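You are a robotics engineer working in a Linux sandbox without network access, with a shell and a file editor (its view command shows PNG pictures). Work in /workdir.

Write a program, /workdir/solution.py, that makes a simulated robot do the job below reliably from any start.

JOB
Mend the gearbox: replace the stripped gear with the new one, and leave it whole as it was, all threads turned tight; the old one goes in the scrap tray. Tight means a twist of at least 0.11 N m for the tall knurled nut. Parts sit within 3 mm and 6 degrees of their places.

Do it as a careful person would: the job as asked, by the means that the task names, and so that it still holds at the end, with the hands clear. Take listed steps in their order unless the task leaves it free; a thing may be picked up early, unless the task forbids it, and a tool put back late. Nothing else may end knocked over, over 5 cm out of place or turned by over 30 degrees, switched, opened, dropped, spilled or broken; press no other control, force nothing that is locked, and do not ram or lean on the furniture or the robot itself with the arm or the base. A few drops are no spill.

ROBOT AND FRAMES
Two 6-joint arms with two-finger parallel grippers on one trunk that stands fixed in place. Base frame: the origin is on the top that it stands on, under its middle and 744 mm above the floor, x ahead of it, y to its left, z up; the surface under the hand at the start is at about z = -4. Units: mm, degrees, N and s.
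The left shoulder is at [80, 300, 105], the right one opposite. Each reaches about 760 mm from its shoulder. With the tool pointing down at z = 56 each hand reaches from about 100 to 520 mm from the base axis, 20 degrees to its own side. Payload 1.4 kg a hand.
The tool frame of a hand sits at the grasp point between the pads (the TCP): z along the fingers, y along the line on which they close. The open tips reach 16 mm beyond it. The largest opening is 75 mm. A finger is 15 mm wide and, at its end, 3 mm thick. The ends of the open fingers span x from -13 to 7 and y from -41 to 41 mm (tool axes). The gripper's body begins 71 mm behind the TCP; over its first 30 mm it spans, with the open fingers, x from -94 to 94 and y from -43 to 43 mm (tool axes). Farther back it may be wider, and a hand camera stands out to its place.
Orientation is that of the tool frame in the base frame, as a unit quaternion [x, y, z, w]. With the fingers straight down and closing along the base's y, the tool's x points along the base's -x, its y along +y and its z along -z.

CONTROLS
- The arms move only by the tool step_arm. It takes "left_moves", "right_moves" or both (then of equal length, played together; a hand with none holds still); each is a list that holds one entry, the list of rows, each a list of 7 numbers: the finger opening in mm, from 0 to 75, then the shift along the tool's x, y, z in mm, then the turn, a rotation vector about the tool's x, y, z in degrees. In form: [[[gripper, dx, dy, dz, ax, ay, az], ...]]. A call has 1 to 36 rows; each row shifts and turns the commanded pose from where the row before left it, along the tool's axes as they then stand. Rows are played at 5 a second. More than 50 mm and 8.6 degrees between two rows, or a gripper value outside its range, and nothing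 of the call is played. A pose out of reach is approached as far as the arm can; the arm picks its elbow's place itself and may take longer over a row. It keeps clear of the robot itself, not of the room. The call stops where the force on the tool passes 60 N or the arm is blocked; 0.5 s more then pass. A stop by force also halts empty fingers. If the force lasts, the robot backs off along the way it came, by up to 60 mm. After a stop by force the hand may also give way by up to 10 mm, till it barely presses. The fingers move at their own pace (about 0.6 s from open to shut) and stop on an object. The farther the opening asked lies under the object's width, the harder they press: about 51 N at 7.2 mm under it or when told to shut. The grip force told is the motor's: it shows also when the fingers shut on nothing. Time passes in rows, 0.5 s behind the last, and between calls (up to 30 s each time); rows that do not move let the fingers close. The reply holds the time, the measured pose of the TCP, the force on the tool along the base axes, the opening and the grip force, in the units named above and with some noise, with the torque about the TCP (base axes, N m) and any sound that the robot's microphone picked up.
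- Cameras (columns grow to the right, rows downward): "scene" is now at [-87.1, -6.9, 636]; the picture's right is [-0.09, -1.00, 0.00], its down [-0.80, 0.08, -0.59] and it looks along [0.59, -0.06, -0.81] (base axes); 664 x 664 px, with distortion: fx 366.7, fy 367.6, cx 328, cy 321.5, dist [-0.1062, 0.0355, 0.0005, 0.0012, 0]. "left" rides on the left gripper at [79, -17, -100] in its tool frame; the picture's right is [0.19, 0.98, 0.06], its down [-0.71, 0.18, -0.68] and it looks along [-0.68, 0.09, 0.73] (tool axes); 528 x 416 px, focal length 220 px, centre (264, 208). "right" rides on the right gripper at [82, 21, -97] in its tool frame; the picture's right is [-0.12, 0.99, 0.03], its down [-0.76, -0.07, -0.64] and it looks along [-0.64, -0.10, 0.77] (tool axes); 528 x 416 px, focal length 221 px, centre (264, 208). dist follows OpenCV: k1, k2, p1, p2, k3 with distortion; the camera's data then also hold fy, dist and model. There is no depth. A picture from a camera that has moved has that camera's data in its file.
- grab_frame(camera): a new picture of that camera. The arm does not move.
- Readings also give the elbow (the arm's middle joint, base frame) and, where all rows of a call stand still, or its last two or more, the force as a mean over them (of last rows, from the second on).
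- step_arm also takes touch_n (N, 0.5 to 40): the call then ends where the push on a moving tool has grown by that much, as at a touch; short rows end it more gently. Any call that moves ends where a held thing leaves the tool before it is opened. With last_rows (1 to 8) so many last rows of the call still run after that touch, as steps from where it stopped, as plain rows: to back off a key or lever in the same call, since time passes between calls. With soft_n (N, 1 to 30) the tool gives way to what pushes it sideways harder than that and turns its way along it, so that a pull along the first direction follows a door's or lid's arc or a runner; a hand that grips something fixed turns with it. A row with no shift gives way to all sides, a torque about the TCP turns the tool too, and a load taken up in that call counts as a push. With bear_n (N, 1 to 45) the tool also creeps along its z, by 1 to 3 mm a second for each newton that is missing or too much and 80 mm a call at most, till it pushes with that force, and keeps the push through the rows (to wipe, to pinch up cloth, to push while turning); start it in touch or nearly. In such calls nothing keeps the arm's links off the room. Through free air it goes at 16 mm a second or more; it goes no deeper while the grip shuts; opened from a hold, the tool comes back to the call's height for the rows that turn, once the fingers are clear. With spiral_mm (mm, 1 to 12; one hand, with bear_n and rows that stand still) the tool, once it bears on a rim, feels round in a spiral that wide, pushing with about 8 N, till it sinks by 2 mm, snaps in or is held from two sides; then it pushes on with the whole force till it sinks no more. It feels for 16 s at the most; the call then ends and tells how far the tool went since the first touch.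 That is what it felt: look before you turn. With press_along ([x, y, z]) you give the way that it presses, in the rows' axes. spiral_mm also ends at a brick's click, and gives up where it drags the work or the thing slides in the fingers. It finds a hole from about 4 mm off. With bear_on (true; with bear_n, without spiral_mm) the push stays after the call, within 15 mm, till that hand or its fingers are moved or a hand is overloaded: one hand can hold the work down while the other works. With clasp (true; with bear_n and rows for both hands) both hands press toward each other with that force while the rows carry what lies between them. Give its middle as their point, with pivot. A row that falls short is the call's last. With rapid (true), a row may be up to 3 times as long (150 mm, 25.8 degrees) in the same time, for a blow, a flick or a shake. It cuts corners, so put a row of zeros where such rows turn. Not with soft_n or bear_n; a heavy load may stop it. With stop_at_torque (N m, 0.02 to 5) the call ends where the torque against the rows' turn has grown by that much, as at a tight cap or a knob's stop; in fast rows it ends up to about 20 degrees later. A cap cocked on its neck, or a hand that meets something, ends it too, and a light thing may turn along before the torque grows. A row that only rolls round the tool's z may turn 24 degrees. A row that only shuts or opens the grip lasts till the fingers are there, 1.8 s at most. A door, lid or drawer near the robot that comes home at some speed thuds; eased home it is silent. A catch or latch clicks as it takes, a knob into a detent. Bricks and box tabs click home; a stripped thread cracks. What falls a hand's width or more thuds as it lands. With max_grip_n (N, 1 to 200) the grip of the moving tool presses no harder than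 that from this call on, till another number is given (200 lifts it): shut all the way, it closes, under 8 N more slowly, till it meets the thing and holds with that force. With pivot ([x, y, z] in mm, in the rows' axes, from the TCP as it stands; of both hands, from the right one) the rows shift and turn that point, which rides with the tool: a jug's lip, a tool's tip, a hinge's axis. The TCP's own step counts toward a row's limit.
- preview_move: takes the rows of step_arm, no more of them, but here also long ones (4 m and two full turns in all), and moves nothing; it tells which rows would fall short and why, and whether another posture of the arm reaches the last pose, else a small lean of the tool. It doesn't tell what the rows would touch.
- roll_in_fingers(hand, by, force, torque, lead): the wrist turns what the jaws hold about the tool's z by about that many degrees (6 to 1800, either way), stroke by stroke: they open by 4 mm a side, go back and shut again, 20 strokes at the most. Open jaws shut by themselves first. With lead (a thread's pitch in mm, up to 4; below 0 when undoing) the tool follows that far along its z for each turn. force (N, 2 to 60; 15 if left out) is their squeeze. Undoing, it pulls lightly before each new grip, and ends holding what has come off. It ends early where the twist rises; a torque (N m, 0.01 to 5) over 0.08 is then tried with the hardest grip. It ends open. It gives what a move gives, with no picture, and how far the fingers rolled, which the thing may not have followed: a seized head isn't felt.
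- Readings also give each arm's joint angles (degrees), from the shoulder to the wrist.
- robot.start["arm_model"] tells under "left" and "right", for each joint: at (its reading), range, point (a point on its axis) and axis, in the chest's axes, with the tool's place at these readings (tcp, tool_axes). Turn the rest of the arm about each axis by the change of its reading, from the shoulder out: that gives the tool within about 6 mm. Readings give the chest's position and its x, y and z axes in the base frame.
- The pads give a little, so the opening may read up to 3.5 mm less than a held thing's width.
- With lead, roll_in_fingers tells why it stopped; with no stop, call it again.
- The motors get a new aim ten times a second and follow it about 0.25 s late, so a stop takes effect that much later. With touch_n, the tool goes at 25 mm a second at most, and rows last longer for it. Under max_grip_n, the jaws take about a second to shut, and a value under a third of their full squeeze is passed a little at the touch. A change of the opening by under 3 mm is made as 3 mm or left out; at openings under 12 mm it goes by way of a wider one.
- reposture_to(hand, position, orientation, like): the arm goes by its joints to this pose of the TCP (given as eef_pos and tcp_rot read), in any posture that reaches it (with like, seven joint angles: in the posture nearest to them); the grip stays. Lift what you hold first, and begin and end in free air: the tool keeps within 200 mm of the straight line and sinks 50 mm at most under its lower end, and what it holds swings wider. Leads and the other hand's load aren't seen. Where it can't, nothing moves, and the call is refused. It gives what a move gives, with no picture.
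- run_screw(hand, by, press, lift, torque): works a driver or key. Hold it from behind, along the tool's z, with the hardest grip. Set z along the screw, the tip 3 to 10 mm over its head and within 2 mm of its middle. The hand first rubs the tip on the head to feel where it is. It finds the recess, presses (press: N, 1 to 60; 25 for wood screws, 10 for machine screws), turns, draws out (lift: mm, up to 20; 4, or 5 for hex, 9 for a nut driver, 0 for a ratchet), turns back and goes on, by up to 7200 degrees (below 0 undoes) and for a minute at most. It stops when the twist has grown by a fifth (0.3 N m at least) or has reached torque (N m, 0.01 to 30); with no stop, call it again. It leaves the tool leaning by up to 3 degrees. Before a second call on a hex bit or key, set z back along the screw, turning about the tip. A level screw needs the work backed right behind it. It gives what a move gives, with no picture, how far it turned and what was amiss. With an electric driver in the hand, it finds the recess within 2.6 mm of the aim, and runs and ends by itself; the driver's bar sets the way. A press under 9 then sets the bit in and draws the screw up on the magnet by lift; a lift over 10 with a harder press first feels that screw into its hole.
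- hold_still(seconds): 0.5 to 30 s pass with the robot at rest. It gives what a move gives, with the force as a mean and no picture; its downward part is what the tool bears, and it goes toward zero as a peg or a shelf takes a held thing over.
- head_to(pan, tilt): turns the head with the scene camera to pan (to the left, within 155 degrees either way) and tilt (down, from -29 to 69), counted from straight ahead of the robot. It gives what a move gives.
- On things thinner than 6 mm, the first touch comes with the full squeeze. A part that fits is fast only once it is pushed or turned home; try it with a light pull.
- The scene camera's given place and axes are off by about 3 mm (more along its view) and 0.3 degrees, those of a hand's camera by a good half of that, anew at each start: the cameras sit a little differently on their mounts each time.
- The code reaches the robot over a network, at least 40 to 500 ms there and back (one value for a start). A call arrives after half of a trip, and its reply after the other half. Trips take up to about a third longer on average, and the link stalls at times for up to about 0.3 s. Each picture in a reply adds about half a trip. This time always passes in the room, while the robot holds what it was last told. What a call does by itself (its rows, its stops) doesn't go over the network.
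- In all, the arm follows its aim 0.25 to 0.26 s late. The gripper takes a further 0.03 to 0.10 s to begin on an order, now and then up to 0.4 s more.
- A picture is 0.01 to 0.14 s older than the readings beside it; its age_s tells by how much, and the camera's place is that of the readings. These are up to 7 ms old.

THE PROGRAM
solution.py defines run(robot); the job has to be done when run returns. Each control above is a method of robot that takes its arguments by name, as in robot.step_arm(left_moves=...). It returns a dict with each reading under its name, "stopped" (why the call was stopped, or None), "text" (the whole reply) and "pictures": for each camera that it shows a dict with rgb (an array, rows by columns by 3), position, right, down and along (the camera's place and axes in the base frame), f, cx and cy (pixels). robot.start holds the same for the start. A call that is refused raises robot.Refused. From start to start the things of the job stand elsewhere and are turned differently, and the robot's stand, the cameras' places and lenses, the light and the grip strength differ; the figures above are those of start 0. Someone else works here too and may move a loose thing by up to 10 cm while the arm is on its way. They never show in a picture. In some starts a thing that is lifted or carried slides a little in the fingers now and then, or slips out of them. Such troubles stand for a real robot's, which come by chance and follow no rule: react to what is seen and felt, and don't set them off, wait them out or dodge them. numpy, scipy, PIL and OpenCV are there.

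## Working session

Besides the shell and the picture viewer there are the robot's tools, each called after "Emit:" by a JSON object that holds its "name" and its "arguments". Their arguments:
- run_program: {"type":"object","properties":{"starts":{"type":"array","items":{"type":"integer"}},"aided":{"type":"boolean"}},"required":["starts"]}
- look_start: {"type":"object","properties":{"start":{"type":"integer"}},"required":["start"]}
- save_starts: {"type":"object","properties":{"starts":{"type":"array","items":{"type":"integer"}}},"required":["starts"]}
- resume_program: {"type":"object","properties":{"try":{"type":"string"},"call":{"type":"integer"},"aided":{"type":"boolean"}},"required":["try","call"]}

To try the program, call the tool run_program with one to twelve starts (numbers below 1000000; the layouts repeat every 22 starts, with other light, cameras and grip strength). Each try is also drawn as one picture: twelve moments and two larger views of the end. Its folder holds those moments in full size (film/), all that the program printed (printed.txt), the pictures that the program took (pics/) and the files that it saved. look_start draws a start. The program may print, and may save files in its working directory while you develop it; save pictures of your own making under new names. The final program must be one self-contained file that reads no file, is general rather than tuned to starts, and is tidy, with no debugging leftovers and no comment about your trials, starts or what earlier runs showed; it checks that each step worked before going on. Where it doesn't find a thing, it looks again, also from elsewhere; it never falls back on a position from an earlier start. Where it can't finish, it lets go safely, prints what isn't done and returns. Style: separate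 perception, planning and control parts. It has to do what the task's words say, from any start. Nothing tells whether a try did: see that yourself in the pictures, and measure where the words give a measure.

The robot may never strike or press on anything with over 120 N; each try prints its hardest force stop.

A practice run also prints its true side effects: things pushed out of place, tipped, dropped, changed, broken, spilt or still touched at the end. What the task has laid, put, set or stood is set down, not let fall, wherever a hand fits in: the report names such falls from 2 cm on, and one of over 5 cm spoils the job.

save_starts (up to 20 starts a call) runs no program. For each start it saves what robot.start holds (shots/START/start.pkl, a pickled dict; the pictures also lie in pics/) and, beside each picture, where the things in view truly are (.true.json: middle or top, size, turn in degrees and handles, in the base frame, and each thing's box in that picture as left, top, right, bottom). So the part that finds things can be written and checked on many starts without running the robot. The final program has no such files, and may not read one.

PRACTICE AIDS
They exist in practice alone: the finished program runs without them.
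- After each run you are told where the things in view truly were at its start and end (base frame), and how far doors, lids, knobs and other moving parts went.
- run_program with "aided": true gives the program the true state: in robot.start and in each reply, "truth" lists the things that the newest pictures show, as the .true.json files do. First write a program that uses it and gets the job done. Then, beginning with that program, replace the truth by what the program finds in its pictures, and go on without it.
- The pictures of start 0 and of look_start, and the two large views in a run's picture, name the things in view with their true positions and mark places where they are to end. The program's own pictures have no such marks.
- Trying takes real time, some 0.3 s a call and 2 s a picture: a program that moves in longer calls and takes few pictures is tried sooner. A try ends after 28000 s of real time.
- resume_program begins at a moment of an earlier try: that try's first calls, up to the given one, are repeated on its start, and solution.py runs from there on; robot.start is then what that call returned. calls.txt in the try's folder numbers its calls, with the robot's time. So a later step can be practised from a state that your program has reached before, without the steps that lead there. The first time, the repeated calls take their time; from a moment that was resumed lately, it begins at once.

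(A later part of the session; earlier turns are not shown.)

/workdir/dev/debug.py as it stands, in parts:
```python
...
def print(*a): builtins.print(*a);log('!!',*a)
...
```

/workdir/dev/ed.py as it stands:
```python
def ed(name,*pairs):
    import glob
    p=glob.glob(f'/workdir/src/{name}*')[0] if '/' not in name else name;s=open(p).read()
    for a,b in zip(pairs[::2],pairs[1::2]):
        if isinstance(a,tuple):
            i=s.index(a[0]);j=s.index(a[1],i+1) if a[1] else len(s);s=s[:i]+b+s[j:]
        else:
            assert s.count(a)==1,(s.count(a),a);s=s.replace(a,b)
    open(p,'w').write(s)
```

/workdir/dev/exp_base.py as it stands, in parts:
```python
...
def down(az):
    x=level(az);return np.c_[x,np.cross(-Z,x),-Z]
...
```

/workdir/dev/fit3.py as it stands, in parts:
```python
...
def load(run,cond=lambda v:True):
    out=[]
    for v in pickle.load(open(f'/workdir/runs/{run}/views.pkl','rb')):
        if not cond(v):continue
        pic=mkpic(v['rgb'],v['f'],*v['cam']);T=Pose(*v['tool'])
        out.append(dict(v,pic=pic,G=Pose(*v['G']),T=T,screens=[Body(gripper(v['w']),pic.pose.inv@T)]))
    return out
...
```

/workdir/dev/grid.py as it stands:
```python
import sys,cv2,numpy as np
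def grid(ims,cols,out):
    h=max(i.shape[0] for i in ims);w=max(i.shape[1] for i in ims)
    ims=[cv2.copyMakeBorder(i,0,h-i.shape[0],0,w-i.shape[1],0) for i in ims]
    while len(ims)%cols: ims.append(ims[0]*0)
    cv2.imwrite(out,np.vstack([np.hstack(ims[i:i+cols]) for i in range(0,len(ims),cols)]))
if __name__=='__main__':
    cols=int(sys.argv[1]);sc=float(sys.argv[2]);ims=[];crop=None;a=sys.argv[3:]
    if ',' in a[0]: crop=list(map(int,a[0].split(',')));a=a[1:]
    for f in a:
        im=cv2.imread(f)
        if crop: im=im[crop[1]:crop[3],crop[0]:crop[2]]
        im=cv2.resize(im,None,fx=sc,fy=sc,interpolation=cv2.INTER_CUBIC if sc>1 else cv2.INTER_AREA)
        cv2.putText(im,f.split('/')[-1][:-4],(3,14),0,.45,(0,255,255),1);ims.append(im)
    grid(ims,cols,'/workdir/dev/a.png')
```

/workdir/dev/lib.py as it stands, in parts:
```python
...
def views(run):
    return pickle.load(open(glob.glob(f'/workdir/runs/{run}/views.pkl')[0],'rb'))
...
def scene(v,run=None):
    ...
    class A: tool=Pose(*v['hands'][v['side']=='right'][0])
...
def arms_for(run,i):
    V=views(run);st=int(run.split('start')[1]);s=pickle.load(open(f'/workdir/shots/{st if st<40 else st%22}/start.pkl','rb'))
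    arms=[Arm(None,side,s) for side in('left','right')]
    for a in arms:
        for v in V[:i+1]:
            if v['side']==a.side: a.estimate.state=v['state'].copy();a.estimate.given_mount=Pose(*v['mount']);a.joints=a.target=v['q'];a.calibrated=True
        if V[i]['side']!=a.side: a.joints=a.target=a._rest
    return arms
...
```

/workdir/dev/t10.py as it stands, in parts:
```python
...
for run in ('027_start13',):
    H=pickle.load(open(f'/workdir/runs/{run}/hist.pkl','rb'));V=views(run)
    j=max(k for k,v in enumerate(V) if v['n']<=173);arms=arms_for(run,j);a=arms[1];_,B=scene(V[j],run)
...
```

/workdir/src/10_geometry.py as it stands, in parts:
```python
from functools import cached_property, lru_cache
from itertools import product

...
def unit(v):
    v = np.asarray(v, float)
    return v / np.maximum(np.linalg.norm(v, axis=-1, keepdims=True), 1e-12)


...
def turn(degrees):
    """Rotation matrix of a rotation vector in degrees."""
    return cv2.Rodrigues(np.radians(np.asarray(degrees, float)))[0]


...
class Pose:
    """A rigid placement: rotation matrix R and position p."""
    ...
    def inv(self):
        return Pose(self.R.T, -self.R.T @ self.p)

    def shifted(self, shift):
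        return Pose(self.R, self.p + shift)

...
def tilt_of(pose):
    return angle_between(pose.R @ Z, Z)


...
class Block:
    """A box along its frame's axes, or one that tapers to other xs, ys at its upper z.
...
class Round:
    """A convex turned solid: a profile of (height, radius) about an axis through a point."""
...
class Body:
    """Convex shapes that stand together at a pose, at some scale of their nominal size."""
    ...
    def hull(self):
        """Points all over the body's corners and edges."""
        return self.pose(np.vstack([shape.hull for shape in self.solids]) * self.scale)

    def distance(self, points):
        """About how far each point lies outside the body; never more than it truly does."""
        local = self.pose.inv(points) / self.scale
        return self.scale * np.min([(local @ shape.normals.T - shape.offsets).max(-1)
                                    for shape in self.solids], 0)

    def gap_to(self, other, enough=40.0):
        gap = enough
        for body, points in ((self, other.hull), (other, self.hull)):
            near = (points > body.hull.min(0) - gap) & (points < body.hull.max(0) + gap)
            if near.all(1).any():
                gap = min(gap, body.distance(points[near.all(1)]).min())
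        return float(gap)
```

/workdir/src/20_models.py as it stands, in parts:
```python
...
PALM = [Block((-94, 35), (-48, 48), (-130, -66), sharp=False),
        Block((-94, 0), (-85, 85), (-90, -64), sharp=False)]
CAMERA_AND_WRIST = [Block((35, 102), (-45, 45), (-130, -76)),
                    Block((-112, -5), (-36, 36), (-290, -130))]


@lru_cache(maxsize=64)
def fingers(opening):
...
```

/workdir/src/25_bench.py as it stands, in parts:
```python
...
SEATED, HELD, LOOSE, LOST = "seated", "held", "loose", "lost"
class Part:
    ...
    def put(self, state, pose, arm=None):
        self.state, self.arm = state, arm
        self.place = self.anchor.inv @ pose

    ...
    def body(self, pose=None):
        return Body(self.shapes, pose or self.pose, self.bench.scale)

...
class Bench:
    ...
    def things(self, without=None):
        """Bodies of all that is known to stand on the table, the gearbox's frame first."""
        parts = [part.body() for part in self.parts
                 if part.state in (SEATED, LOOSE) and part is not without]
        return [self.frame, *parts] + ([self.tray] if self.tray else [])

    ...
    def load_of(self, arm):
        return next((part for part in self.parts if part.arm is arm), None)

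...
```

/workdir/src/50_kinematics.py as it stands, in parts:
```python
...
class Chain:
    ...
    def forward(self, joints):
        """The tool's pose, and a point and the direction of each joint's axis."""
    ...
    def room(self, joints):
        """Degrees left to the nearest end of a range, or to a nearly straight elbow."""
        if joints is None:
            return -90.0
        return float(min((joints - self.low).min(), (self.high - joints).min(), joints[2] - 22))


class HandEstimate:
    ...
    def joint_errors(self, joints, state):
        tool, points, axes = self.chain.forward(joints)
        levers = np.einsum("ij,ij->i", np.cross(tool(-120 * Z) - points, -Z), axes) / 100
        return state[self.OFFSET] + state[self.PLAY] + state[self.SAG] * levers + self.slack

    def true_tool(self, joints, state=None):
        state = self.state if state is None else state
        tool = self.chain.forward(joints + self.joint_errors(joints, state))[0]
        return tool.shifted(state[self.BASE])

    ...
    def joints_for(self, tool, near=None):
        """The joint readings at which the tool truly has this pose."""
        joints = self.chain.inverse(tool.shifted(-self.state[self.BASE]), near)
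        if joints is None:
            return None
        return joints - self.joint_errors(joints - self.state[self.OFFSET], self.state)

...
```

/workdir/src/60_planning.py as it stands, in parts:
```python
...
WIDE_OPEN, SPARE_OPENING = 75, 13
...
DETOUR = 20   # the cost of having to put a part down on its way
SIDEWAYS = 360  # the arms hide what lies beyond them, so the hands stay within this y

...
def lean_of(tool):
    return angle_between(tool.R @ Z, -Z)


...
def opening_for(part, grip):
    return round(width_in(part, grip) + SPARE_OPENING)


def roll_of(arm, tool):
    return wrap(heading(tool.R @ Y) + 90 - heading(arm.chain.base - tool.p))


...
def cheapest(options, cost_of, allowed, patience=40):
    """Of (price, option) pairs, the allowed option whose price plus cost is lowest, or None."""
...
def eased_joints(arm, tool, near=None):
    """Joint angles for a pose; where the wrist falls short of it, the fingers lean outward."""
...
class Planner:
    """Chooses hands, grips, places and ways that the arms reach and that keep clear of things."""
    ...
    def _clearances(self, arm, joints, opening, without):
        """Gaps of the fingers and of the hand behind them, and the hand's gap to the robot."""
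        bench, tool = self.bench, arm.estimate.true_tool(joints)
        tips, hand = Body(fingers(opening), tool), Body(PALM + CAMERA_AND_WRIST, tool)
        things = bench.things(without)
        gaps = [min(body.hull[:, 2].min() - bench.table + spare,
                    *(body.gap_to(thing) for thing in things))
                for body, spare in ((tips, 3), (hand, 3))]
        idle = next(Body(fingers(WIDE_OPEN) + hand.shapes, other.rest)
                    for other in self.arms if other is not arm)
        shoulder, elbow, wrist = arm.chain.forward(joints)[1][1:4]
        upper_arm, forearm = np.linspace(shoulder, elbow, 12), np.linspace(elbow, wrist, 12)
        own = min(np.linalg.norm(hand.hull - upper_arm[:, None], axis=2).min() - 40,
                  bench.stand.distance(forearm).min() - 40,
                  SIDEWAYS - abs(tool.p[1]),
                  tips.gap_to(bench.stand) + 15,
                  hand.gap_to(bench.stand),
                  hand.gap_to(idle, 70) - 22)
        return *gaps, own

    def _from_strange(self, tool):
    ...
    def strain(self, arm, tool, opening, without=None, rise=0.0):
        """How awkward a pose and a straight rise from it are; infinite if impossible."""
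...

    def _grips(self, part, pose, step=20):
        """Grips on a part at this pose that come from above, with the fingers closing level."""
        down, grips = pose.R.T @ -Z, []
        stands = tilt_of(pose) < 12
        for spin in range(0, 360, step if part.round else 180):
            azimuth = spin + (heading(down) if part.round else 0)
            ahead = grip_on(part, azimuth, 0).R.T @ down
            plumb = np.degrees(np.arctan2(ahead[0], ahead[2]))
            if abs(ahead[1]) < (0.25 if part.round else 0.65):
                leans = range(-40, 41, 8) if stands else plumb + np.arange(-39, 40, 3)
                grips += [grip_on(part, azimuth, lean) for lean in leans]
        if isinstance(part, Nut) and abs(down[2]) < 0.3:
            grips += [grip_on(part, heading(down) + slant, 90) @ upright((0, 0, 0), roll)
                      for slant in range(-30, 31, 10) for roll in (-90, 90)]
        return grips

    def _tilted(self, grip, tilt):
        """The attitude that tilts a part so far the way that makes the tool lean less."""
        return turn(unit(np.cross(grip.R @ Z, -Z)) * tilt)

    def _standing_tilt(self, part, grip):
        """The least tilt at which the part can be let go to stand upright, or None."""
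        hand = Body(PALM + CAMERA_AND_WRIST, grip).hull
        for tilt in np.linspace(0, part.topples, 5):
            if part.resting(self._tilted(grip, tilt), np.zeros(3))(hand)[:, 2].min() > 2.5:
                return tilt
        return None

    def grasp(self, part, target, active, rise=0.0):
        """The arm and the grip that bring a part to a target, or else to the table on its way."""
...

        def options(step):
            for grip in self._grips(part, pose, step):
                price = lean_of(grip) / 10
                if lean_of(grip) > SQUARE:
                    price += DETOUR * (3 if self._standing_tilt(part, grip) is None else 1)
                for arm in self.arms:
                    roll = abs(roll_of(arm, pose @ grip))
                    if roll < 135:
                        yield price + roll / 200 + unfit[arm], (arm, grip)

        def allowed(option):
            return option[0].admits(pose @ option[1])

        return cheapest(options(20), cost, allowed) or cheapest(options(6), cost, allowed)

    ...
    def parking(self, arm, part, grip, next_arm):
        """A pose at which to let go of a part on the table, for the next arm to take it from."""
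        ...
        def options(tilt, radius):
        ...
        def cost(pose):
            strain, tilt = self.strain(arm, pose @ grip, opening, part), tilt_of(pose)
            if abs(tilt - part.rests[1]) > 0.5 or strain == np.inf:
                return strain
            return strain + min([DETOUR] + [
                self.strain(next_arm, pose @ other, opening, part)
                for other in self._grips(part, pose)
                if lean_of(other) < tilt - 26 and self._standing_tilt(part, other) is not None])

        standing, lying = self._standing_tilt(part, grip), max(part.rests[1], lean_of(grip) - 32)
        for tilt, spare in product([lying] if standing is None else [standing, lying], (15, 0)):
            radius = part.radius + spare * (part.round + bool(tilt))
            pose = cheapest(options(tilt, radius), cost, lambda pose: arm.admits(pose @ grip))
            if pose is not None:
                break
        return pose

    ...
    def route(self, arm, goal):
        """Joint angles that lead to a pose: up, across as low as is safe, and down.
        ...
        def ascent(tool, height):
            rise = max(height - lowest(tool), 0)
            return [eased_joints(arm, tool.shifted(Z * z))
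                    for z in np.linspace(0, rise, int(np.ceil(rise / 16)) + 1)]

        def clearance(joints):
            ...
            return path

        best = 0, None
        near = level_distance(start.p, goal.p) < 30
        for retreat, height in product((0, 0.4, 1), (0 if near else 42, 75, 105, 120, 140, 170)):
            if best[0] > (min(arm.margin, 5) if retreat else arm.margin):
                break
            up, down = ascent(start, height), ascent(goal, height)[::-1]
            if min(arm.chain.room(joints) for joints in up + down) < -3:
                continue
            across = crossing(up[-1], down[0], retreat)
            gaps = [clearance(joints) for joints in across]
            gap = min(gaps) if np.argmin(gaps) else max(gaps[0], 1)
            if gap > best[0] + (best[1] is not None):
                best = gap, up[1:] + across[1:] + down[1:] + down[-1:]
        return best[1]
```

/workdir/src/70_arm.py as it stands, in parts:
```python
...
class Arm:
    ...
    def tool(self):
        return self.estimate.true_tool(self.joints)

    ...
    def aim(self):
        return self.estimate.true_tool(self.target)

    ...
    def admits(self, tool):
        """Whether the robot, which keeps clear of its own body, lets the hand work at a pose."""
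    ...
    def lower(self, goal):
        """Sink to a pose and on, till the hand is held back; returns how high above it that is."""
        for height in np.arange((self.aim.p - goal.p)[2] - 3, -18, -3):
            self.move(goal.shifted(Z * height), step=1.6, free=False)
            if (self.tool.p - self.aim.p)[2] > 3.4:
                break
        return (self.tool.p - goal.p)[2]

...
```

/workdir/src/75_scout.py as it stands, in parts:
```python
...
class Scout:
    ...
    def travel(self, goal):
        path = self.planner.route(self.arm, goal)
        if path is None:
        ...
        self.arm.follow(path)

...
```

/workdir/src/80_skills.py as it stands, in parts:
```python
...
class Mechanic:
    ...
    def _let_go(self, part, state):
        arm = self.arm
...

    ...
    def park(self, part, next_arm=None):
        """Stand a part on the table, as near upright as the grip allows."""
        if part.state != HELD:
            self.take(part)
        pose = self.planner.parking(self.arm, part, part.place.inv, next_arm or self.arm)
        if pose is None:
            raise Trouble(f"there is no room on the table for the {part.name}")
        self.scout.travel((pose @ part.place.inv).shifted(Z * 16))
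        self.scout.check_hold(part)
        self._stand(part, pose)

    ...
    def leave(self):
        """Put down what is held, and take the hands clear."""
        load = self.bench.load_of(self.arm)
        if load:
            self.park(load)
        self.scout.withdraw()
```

```bash
cd /workdir/dev; cat > t11.py <<'E'
from lib import *
for run,n in (('027_start0',257),('027_start12',276)):
    H=pickle.load(open(f'/workdir/runs/{run}/hist.pkl','rb'));V=views(run)
    j=len(V)-1;arms=arms_for(run,j);a=arms[1];_,B=scene(V[j],run);pl=Planner(B,arms);P=B.lid
    arm,g=pl.grasp(P,None,a);print(arm.side,lean_of(g),lean_of(P.pose@g),roll_of(arm,P.pose@g))
    a.joints=a.target=eased_joints(a,(P.pose@g).shifted(14*Z));P.put(HELD,P.pose.shifted(14*Z),a);a.opening=0
    pose=pl.parking(a,P,g,a);print(pose.p,tilt_of(pose))
    goal=(pose@g).shifted(16*Z)
    print(a.chain.low,a.chain.high)
    for nm,T in(('start',a.aim),('goal',goal)):
        for z in (0,30,60,100): q=eased_joints(a,T.shifted(Z*z));print(nm,z,q,a.chain.room(q))
    q0=eased_joints(a,a.aim.shifted(30*Z));q1=eased_joints(a,goal.shifted(30*Z))
    for q in np.linspace(q0,q1,8): print(q,np.array(pl._clearances(a,q,0,None)),a.estimate.true_tool(q).p)
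    print(pl.route(a,goal) is not None)
E
python t11.py
```

```text
right 149.9336250242968 39.20075590632294 -20.902518013886834
[ 353.98 -220.37   46.7 ] 68.0
[-148.  -88.    2.  -88.    2. -118.] [173. 118. 175.  88. 178. 118.]
start 0 [ 66.74   8.33 121.18   9.5   73.91  23.46] 53.82123640853891
start 30 [ 66.74   5.65 116.82  16.54  73.91  23.46] 58.1796283105802
start 60 [ 66.74   3.79 111.75  23.47  73.91  23.46] 63.24673734449428
start 100 [ 66.74   2.53 103.9   32.58  73.91  23.46] 55.42117816351886
goal 0 [ 58.99  22.56 131.6   57.43 168.99 -56.38] 9.01139670219436
goal 30 [ 58.99  17.12 129.8   64.66 168.99 -56.38] 9.01141073424182
goal 60 [ 58.99  12.44 127.18  71.95 168.99 -56.38] 9.0114292125362
goal 100 [ 58.99   7.48 122.48  81.59 168.99 -56.38] 6.407466533674679
[ 66.74   5.65 116.82  16.54  73.91  23.46] [40.   40.   28.41] [174.17  81.01  74.04]
[ 65.63   7.29 118.67  23.41  87.49  12.06] [20.8 40.  40. ] [208.69  27.42  32.93]
[ 64.52   8.93 120.53  30.29 101.07   0.65] [ 2.48 35.01 40.  ] [238.46 -35.85  12.02]
[ 63.42  10.57 122.38  37.16 114.66 -10.76] [ 6.96 10.7  40.  ] [263.36 -99.23  12.97]
[ 62.31  12.2  124.24  44.03 128.24 -22.16] [27.16 15.42 40.  ] [ 284.16 -153.31   33.36]
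[ 61.2   13.84 126.09  50.91 141.82 -33.57] [40.    9.61 40.  ] [ 302.02 -190.66   67.18]
[ 60.09  15.48 127.94  57.78 155.41 -44.98] [40.   27.51 33.13] [ 317.81 -207.28  106.05]
[ 58.99  17.12 129.8   64.66 168.99 -56.38] [40.   32.74 26.3 ] [ 331.63 -203.18  141.09]
True
right 140.82691540030015 39.0001574927207 -80.32016333495164
[111.7   86.29  47.11] 68.00000000000001
[-148.  -88.    2.  -88.    2. -118.] [173. 118. 175.  88. 178. 118.]
start 0 [ 89.21  37.86  73.44  66.73 127.23  91.69] 21.267112828533882
start 30 [ 89.21  37.02  67.98  73.04 127.23  91.69] 14.963467379386643
start 60 [ 89.21  37.06  61.09  79.88 127.23  91.69] 8.118734238530635
start 100 [ 89.35  35.47  54.74  85.27 127.63  91.85] 2.729094939696509
goal 0 [50.78 39.02 93.51 75.27 17.83 63.36] 12.73162489657669
goal 30 [50.78 35.92 91.18 80.69 17.83 63.36] 7.308176742665708
goal 60 [50.78 33.36 88.15 86.15 17.63 63.02] 1.8541285062915733
goal 100 [50.9  31.69 86.12 87.19  7.69 43.51] 0.8053388226910272
[ 89.21  37.02  67.98  73.04 127.23  91.69] [40.   40.   19.39] [126.37 136.84  74.99]
[ 83.72  36.86  71.29  74.13 111.6   87.64] [40.   40.   22.62] [121.27 110.01  49.16]
[78.23 36.7  74.61 75.22 95.97 83.59] [30.87 40.   20.41] [110.31  87.72  37.66]
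[72.74 36.55 77.92 76.32 80.34 79.55] [32.98 40.   12.95] [98.38 72.74 40.13]
[67.25 36.39 81.24 77.41 64.72 75.5 ] [40.  40.  18.4] [90.8  65.92 54.97]
[61.76 36.23 84.55 78.5  49.09 71.45] [40.   34.63 40.  ] [92.47 66.   79.49]
[56.27 36.08 87.87 79.6  33.46 67.41] [40.   25.46 40.  ] [107.02  69.8  110.28]
[50.78 35.92 91.18 80.69 17.83 63.36] [40.   18.46 40.  ] [136.16  72.76 143.59]
True
```

```bash
cd /workdir/dev; cat > t10.py <<'E'
from lib import *
for run,ns in (('027_start13',(172,175,178)),('013_start10',(298,300,301,302))):
    H=pickle.load(open(f'/workdir/runs/{run}/hist.pkl','rb'));V=views(run)
    j=max(k for k,v in enumerate(V) if v['n']<=ns[1]);arms=arms_for(run,j);a=arms[1];_,B=scene(V[j],run)
    for n,tag,st in H:
        if n in ns:
            q=st[1][0];e=a.estimate;tool,P,A=a.chain.forward(q+e.joint_errors(q,e.state));P=P+e.state[e.BASE];tool=e.true_tool(q)
            pts=np.vstack([t.hull for t in B.things()+[B.stand]]);d=np.linalg.norm(pts-P[4],axis=1);c=pts[d.argmin()]
            hand=Body(PALM+CAMERA_AND_WRIST,tool);dh=hand.distance(pts)
            print(n,'P4',P[4],'in tool',tool.inv(P[4]),'nearest',c,'%.0f'%d.min(),'along axis5 %.0f along 6 %.0f'%((c-P[4])@A[4],(c-P[4])@A[5]),'hand %.0f'%dh.min(),tool.inv(pts[dh.argmin()]))
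    print('axis5 vs P3',unit(P[3]-P[4])@A[4],'axis6 in tool',tool.R.T@A[5],tool.inv(P[5]))
E
python t10.py; ls ../runs/027_start13/film; grep -n "^17[2-9] " ../runs/027_start13/calls.txt
```

```text
172 P4 [265.55 -48.07 120.97] in tool [ -73.73   25.93 -166.21] nearest [264.28  -8.02  80.56] 57 along axis5 -47 along 6 30 hand 14 [-126.26   44.56 -140.71]
175 P4 [265.47 -49.24 119.07] in tool [ -73.78   25.88 -166.21] nearest [264.28  -8.02  80.56] 56 along axis5 -46 along 6 30 hand 13 [-125.03   44.89 -141.41]
178 P4 [265.99 -48.85 114.71] in tool [ -73.76   25.89 -166.21] nearest [264.28  -8.02  80.56] 53 along axis5 -43 along 6 27 hand 10 [-121.72   44.91 -144.64]
axis5 vs P3 0.4706851691482341 axis6 in tool [0. 0. 1.] [ -44.01   -0.03 -130.97]
298 P4 [ 336.98 -426.58  266.41] in tool [ -68.91  -30.74 -166.35] nearest [ 120.43 -322.96  150.  ] 267 along axis5 244 along 6 108 hand 88 [ 88.49 155.58 -58.21]
300 P4 [ 336.03 -425.64  268.49] in tool [ -81.85  -11.52 -166.35] nearest [ 120.43 -322.96  150.  ] 267 along axis5 236 along 6 125 hand 40 [141.98  81.77 -41.63]
301 P4 [ 336.11 -425.54  268.49] in tool [ -81.82  -11.61 -166.35] nearest [ 120.43 -322.96  150.  ] 267 along axis5 236 along 6 125 hand 40 [141.8   82.21 -41.62]
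302 P4 [ 335.75 -425.33  286.42] in tool [ -81.86  -11.5  -166.35] nearest [ 120.43 -322.96  150.  ] 275 along axis5 230 along 6 150 hand 59 [136.6   81.28 -16.67]
axis5 vs P3 0.4716057118835861 axis6 in tool [0. 0. 1.] [ -44.03   -0.01 -131.05]
00_0s.png
01_42s.png
02_74s.png
03_125s.png
04_187s.png
05_276s.png
06_380s.png
07_519s.png
08_643s.png
09_791s.png
10_854s.png
11_996s.png
172:172 240.9 s step_arm
173:173 241.1 s grab_frame
174:174 242.3 s step_arm
175:175 243.2 s step_arm
176:176 244.1 s step_arm
177:177 245.0 s step_arm
178:178 246.1 s step_arm
179:179 247.0 s step_arm
```

```bash
cd /workdir/dev; cat > t11.py <<'E'
from lib import *
for run,at,roll in (('027_start0',(197.9,-112,46.7),-115),('027_start12',(141.7,56.2,47.1),-102)):
    V=views(run)
    j=len(V)-1;arms=arms_for(run,j);a=arms[1];_,B=scene(V[j],run);pl=Planner(B,arms);P=B.lid
    arm,g=pl.grasp(P,None,a)
    a.joints=a.target=eased_joints(a,(P.pose@g).shifted(14*Z));P.put(HELD,P.pose.shifted(14*Z),a);a.opening=0
    pose=min((Pose(turn(Z*y)@pl._tilted(g,68),at) for y in range(360)),key=lambda p:abs(roll_of(a,p@g)-roll))
    goal=(pose@g).shifted(16*Z)
    print('strain',pl.strain(a,pose@g,30,P))
    for z in (0,30,60,100): q=eased_joints(a,goal.shifted(Z*z));print(z,q,a.chain.room(q),np.array(pl._clearances(a,q,0,None)))
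    q1=eased_joints(a,goal.shifted(30*Z))
    for q in np.linspace(q1,q1+(a.tucked-q1)*[0,1,1,1,1,0],5): T=a.estimate.true_tool(q);print(q,np.array(pl._clearances(a,q,0,None)),T.p,min(P.body(T@P.place).gap_to(t) for t in B.things()+[B.stand]))
    print(pl.route(a,goal) is not None)
E
python t11.py
```

```text
strain inf
0 [  1.88  27.99 135.21  81.28  21.16  17.88] 6.718775851962306 [40.   26.44 26.21]
30 [ 15.32  19.09 109.03 114.23  53.12 132.1 ] -26.22695965849522 [40. 40. 40.]
60 [  4.05   3.47 124.33  98.7   39.74  79.42] -10.697729499450887 [40.   40.   27.79]
100 [  1.45   6.28 128.02 104.15  23.93  30.28] -16.148571311561952 [40.   40.   39.79]
[ 15.32  19.09 109.03 114.23  53.12 132.1 ] [40. 40. 40.] [ 208.46 -138.15  141.09] 40.0
[ 15.32   4.63 108.08 107.21  62.95 132.1 ] [40. 40. 40.] [ 208.28 -160.65  151.85] 32.73427860519371
[ 15.32  -9.83 107.13 100.19  72.78 132.1 ] [40. 40. 40.] [ 219.66 -183.2   168.58] 29.481952196273376
[ 15.32 -24.29 106.18  93.17  82.61 132.1 ] [40. 40. 40.] [ 235.01 -207.    200.37] 40.0
[ 15.32 -38.76 105.23  86.15  92.44 132.1 ] [40. 40. 40.] [ 242.15 -234.43  250.22] 40.0
False
strain inf
0 [44.17 42.93 90.97 86.63 17.26 37.9 ] 1.3718922937322162 [37.35 -2.09 40.  ]
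30 [ 48.09  61.64  55.38 153.21  43.06 129.46] -65.20619956066551 [40.   -2.69 40.  ]
60 [ 48.41  30.33 104.55 -10.75 -37.62 -10.78] -39.61720631428535 [40.   20.44 40.  ]
100 [ 44.41  37.92  80.41 110.7    8.91   7.16] -22.698490745530208 [40.   40.   32.66]
[ 48.09  61.64  55.38 153.21  43.06 129.46] [40.   -2.69 40.  ] [166.14  42.65 143.57] 40.0
[ 48.09  36.55  67.85 136.44  55.41 129.46] [40. 40. 40.] [145.74 -15.47 194.67] 40.0
[ 48.09  11.45  80.32 119.68  67.75 129.46] [40. 40. 40.] [138.79 -66.68 216.82] 40.0
[ 48.09 -13.65  92.79 102.91  80.1  129.46] [40. 40. 40.] [ 148.33 -105.5   233.42] 40.0
[ 48.09 -38.74 105.26  86.15  92.45 129.46] [40. 40. 40.] [ 165.48 -139.73  262.2 ] 40.0
False
```

```bash
cd /workdir/dev && python - <<'E'
from ed import ed
ed('60','''        gaps = [min(body.hull[:, 2].min() - bench.table + spare,
                    *(body.gap_to(thing) for thing in things))
                for body, spare in ((tips, 3), (hand, 3))]
        idle = next(Body(fingers(WIDE_OPEN) + hand.shapes, other.rest)
                    for other in self.arms if other is not arm)
        shoulder, elbow, wrist = arm.chain.forward(joints)[1][1:4]
''','''        read, (_, shoulder, elbow, wrist, motor, _), _ = arm.chain.forward(joints)
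        bulge = Body(WRIST_MOTOR, Pose(p=tool(read.inv(motor))))
        tips_gap, *hand_gaps = (min(body.hull[:, 2].min() - bench.table + 3,
                                    *(body.gap_to(thing) for thing in things))
                                for body in (tips, hand, bulge))
        idle = next(Body(fingers(WIDE_OPEN) + hand.shapes, other.rest)
                    for other in self.arms if other is not arm)
''','        return *gaps, own\n','        return tips_gap, min(hand_gaps), own\n',
'''    def _grips(self, part, pose, step=20):''','''    def _grips(self, part, pose, finely=False):''',
'''        stands = tilt_of(pose) < 12
        for spin in''','''        stands, step = tilt_of(pose) < 12, 6 if finely else 20
        for spin in''',
'''        if isinstance(part, Nut) and abs(down[2]) < 0.3:
''','''        if isinstance(part, Nut) and abs(down[2]) < 0.3:
            if finely:
                grips += [grip.shifted(Z * shift) for grip in grips[::2] for shift in (-8, 7)]
''','''        def options(step):
            for grip in self._grips(part, pose, step):''','''        def options(finely):
            for grip in self._grips(part, pose, finely):''',
'cheapest(options(20), cost, allowed) or cheapest(options(6), cost, allowed)','cheapest(options(False), cost, allowed) or cheapest(options(True), cost, allowed)',
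'''            strain, tilt = self.strain(arm, pose @ grip, opening, part), tilt_of(pose)
''','''            tilt = tilt_of(pose)
            strain = self.strain(arm, pose @ grip, opening, part, HOVER if tilt > 1 else 0)
''',
'''        standing, lying = self._standing_tilt(part, grip), max''','''        def allowed(pose):
            return arm.admits(pose @ grip) and self.route(arm, (pose @ grip).shifted(Z * HOVER))

        standing, lying = self._standing_tilt(part, grip), max''',
'''cheapest(options(tilt, radius), cost, lambda pose: arm.admits(pose @ grip))''','''cheapest(options(tilt, radius), cost, allowed)''',
'''SIDEWAYS = 360''','''HOVER = 16    # a part that is to be put down is first brought this high over its spot
SIDEWAYS = 360''',
'''            return [eased_joints(arm, tool.shifted(Z * z))
                    for z in np.linspace(0, rise, int(np.ceil(rise / 16)) + 1)]
''','''            path = (eased_joints(arm, tool.shifted(Z * z))
                    for z in np.linspace(0, rise, int(np.ceil(rise / 16)) + 1))
            return list(takewhile(lambda joints: arm.chain.room(joints) > -3, path))
''','''            if min(arm.chain.room(joints) for joints in up + down) < -3:
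                continue
''','''            if not (up and down):
                break
''')
ed('10','from itertools import product','from itertools import product, takewhile','from functools','from contextlib import suppress\nfrom functools')
ed('20','''                    Block((-112, -5), (-36, 36), (-290, -130))]
''','''                    Block((-112, -5), (-36, 36), (-290, -130))]
# A ball round the fifth joint that holds its motor, however the wrist is turned.
WRIST_MOTOR = [Round((0, 0, 0), [(-56, 26), (-25, 58), (25, 58), (56, 26)], sharp=False)]
''')
ed('80','''        self.scout.travel((pose @ part.place.inv).shifted(Z * 16))''','''        self.scout.travel((pose @ part.place.inv).shifted(Z * HOVER))''',
'''        """Put down what is held, and take the hands clear."""
        load = self.bench.load_of(self.arm)
        if load:
            self.park(load)
''','''        """Put down what is held, if need be on whatever lies below, and take the hands clear."""
        arm, load = self.arm, self.bench.load_of(self.arm)
        if load:
            with suppress(Trouble):
                self.park(load)
        if self.bench.load_of(arm):
            arm.lower(arm.aim.shifted(Z * (self.bench.table - load.body().hull[:, 2].min())))
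            self._let_go(load, LOST)
''')
E
cat > t12.py <<'E'
from lib import *
import time
run='027_start13';V=views(run);j=len(V)-1;arms=arms_for(run,j);a=arms[1];_,B=scene(V[j],run);pl=Planner(B,arms);P=B.nuts[0];P.put(LOOSE,P.pose)
t=time.time();r=pl.grasp(P,P.seat,a,P.pin+4);print(time.time()-t)
a,g=r;print(a.side,lean_of(g),g(Z*11),lean_of(P.pose@g),pl._clearances(a,a.estimate.joints_for(P.pose@g),opening_for(P,g),P))
a.joints=a.target=eased_joints(a,(P.pose@g).shifted(14*Z));P.put(HELD,P.pose.shifted(14*Z),a);a.opening=0
t=time.time();pose=pl.parking(a,P,g,a);print(pose.p,tilt_of(pose),time.time()-t)
for run in ('027_start0','027_start12'):
    V=views(run);j=len(V)-1;arms=arms_for(run,j);a=arms[1];_,B=scene(V[j],run);pl=Planner(B,arms);P=B.lid
    a,g=pl.grasp(P,None,a)
    a.joints=a.target=eased_joints(a,(P.pose@g).shifted(14*Z));P.put(HELD,P.pose.shifted(14*Z),a);a.opening=0
    t=time.time();pose=pl.parking(a,P,g,a);print(a.side,pose.p,tilt_of(pose),roll_of(a,pose@g),time.time()-t,a.estimate.joints_for(pose@g))
E
python t12.py; cat t8.py
```

```text
3.9137415885925293
from lib import *
ims=[]
for arg in sys.argv[1:]:
    run,name,n,pt=arg.split(':');V=views(run);pt=np.array(eval(pt),float)
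    I=[i for i,v in enumerate(V) if v['n']<=int(n)][-3:]
    _,B=scene(V[I[-1]],run);P=part_of(B,name);pics=[scene(V[i])[0] for i in I]
    T=min([np.array(t['centre']) for i in I for t in V[i]['truth'] if name.split()[-1] in t['name']],key=lambda c:np.linalg.norm(c-pt))
    pose=spot_part(pics,P,pt,110);print(run,T,pose and (P.centre(pose),tilt_of(pose)))
    for k,pic in enumerate(pics):
        G=guess_poses(pic,P,pt,110);g=min(G,key=lambda g:np.linalg.norm(P.centre(g)-T));print([(round(np.linalg.norm(P.centre(g)-T)),round(tilt_of(g))) for g in G])
        s=Sighting(pic,P,g,doubt_of(3,2,2,8));c=pic.project(T);h=45
        print(triangulate(pics[k:]+pics[:k],P,g,doubt_of(3,2,2,8))[1])
        if pic.shows(c): ims.append(draw(pic,[s.outline],3,(c[0]-h,c[1]-h,c[0]+h,c[1]+h),txt='%d %.2f %s %d'%(I[k],s.agreement,s.good,len(s.outline))))
grid(ims,3,'a.png')Traceback (most recent call last):
  File "/workdir/dev/t12.py", line 5, in <module>
    a,g=r;print(a.side,lean_of(g),g(Z*11),lean_of(P.pose@g),pl._clearances(a,a.estimate.joints_for(P.pose@g),opening_for(P,g),P))
    ^^^
TypeError: cannot unpack non-iterable NoneType object
```

```bash
cd /workdir && ls && cat build.sh && wc -l src/*.py && cat dev/t12.py
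```

```text
bak
build.sh
dev
pics
runs
shots
solution.py
src
start0
#!/bin/bash
# usage: build.sh [extra files]
cd /workdir; python - "$@" <<'P'
import glob,sys
open('solution.py','w').write('\n\n'.join(open(f).read() for f in sorted(glob.glob('src/*.py')))+''.join(open(f).read() for f in sys.argv[1:]))
P
python -m pyflakes solution.py 2>/dev/null; python -c "import ast;ast.parse(open('/workdir/solution.py').read())"; wc -l solution.py
   257 src/10_geometry.py
    77 src/20_models.py
   161 src/25_bench.py
   235 src/30_vision.py
   125 src/40_survey.py
   151 src/45_parts.py
   132 src/50_kinematics.py
    47 src/55_tracking.py
   355 src/60_planning.py
   191 src/70_arm.py
   163 src/75_scout.py
   289 src/80_skills.py
    38 src/90_job.py
  2221 total
from lib import *
import time
run='027_start13';V=views(run);j=len(V)-1;arms=arms_for(run,j);a=arms[1];_,B=scene(V[j],run);pl=Planner(B,arms);P=B.nuts[0];P.put(LOOSE,P.pose)
t=time.time();r=pl.grasp(P,P.seat,a,P.pin+4);print(time.time()-t)
a,g=r;print(a.side,lean_of(g),g(Z*11),lean_of(P.pose@g),pl._clearances(a,a.estimate.joints_for(P.pose@g),opening_for(P,g),P))
a.joints=a.target=eased_joints(a,(P.pose@g).shifted(14*Z));P.put(HELD,P.pose.shifted(14*Z),a);a.opening=0
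t=time.time();pose=pl.parking(a,P,g,a);print(pose.p,tilt_of(pose),time.time()-t)
for run in ('027_start0','027_start12'):
    V=views(run);j=len(V)-1;arms=arms_for(run,j);a=arms[1];_,B=scene(V[j],run);pl=Planner(B,arms);P=B.lid
    a,g=pl.grasp(P,None,a)
    a.joints=a.target=eased_joints(a,(P.pose@g).shifted(14*Z));P.put(HELD,P.pose.shifted(14*Z),a);a.opening=0
    t=time.time();pose=pl.parking(a,P,g,a);print(a.side,pose.p,tilt_of(pose),roll_of(a,pose@g),time.time()-t,a.estimate.joints_for(pose@g))
```

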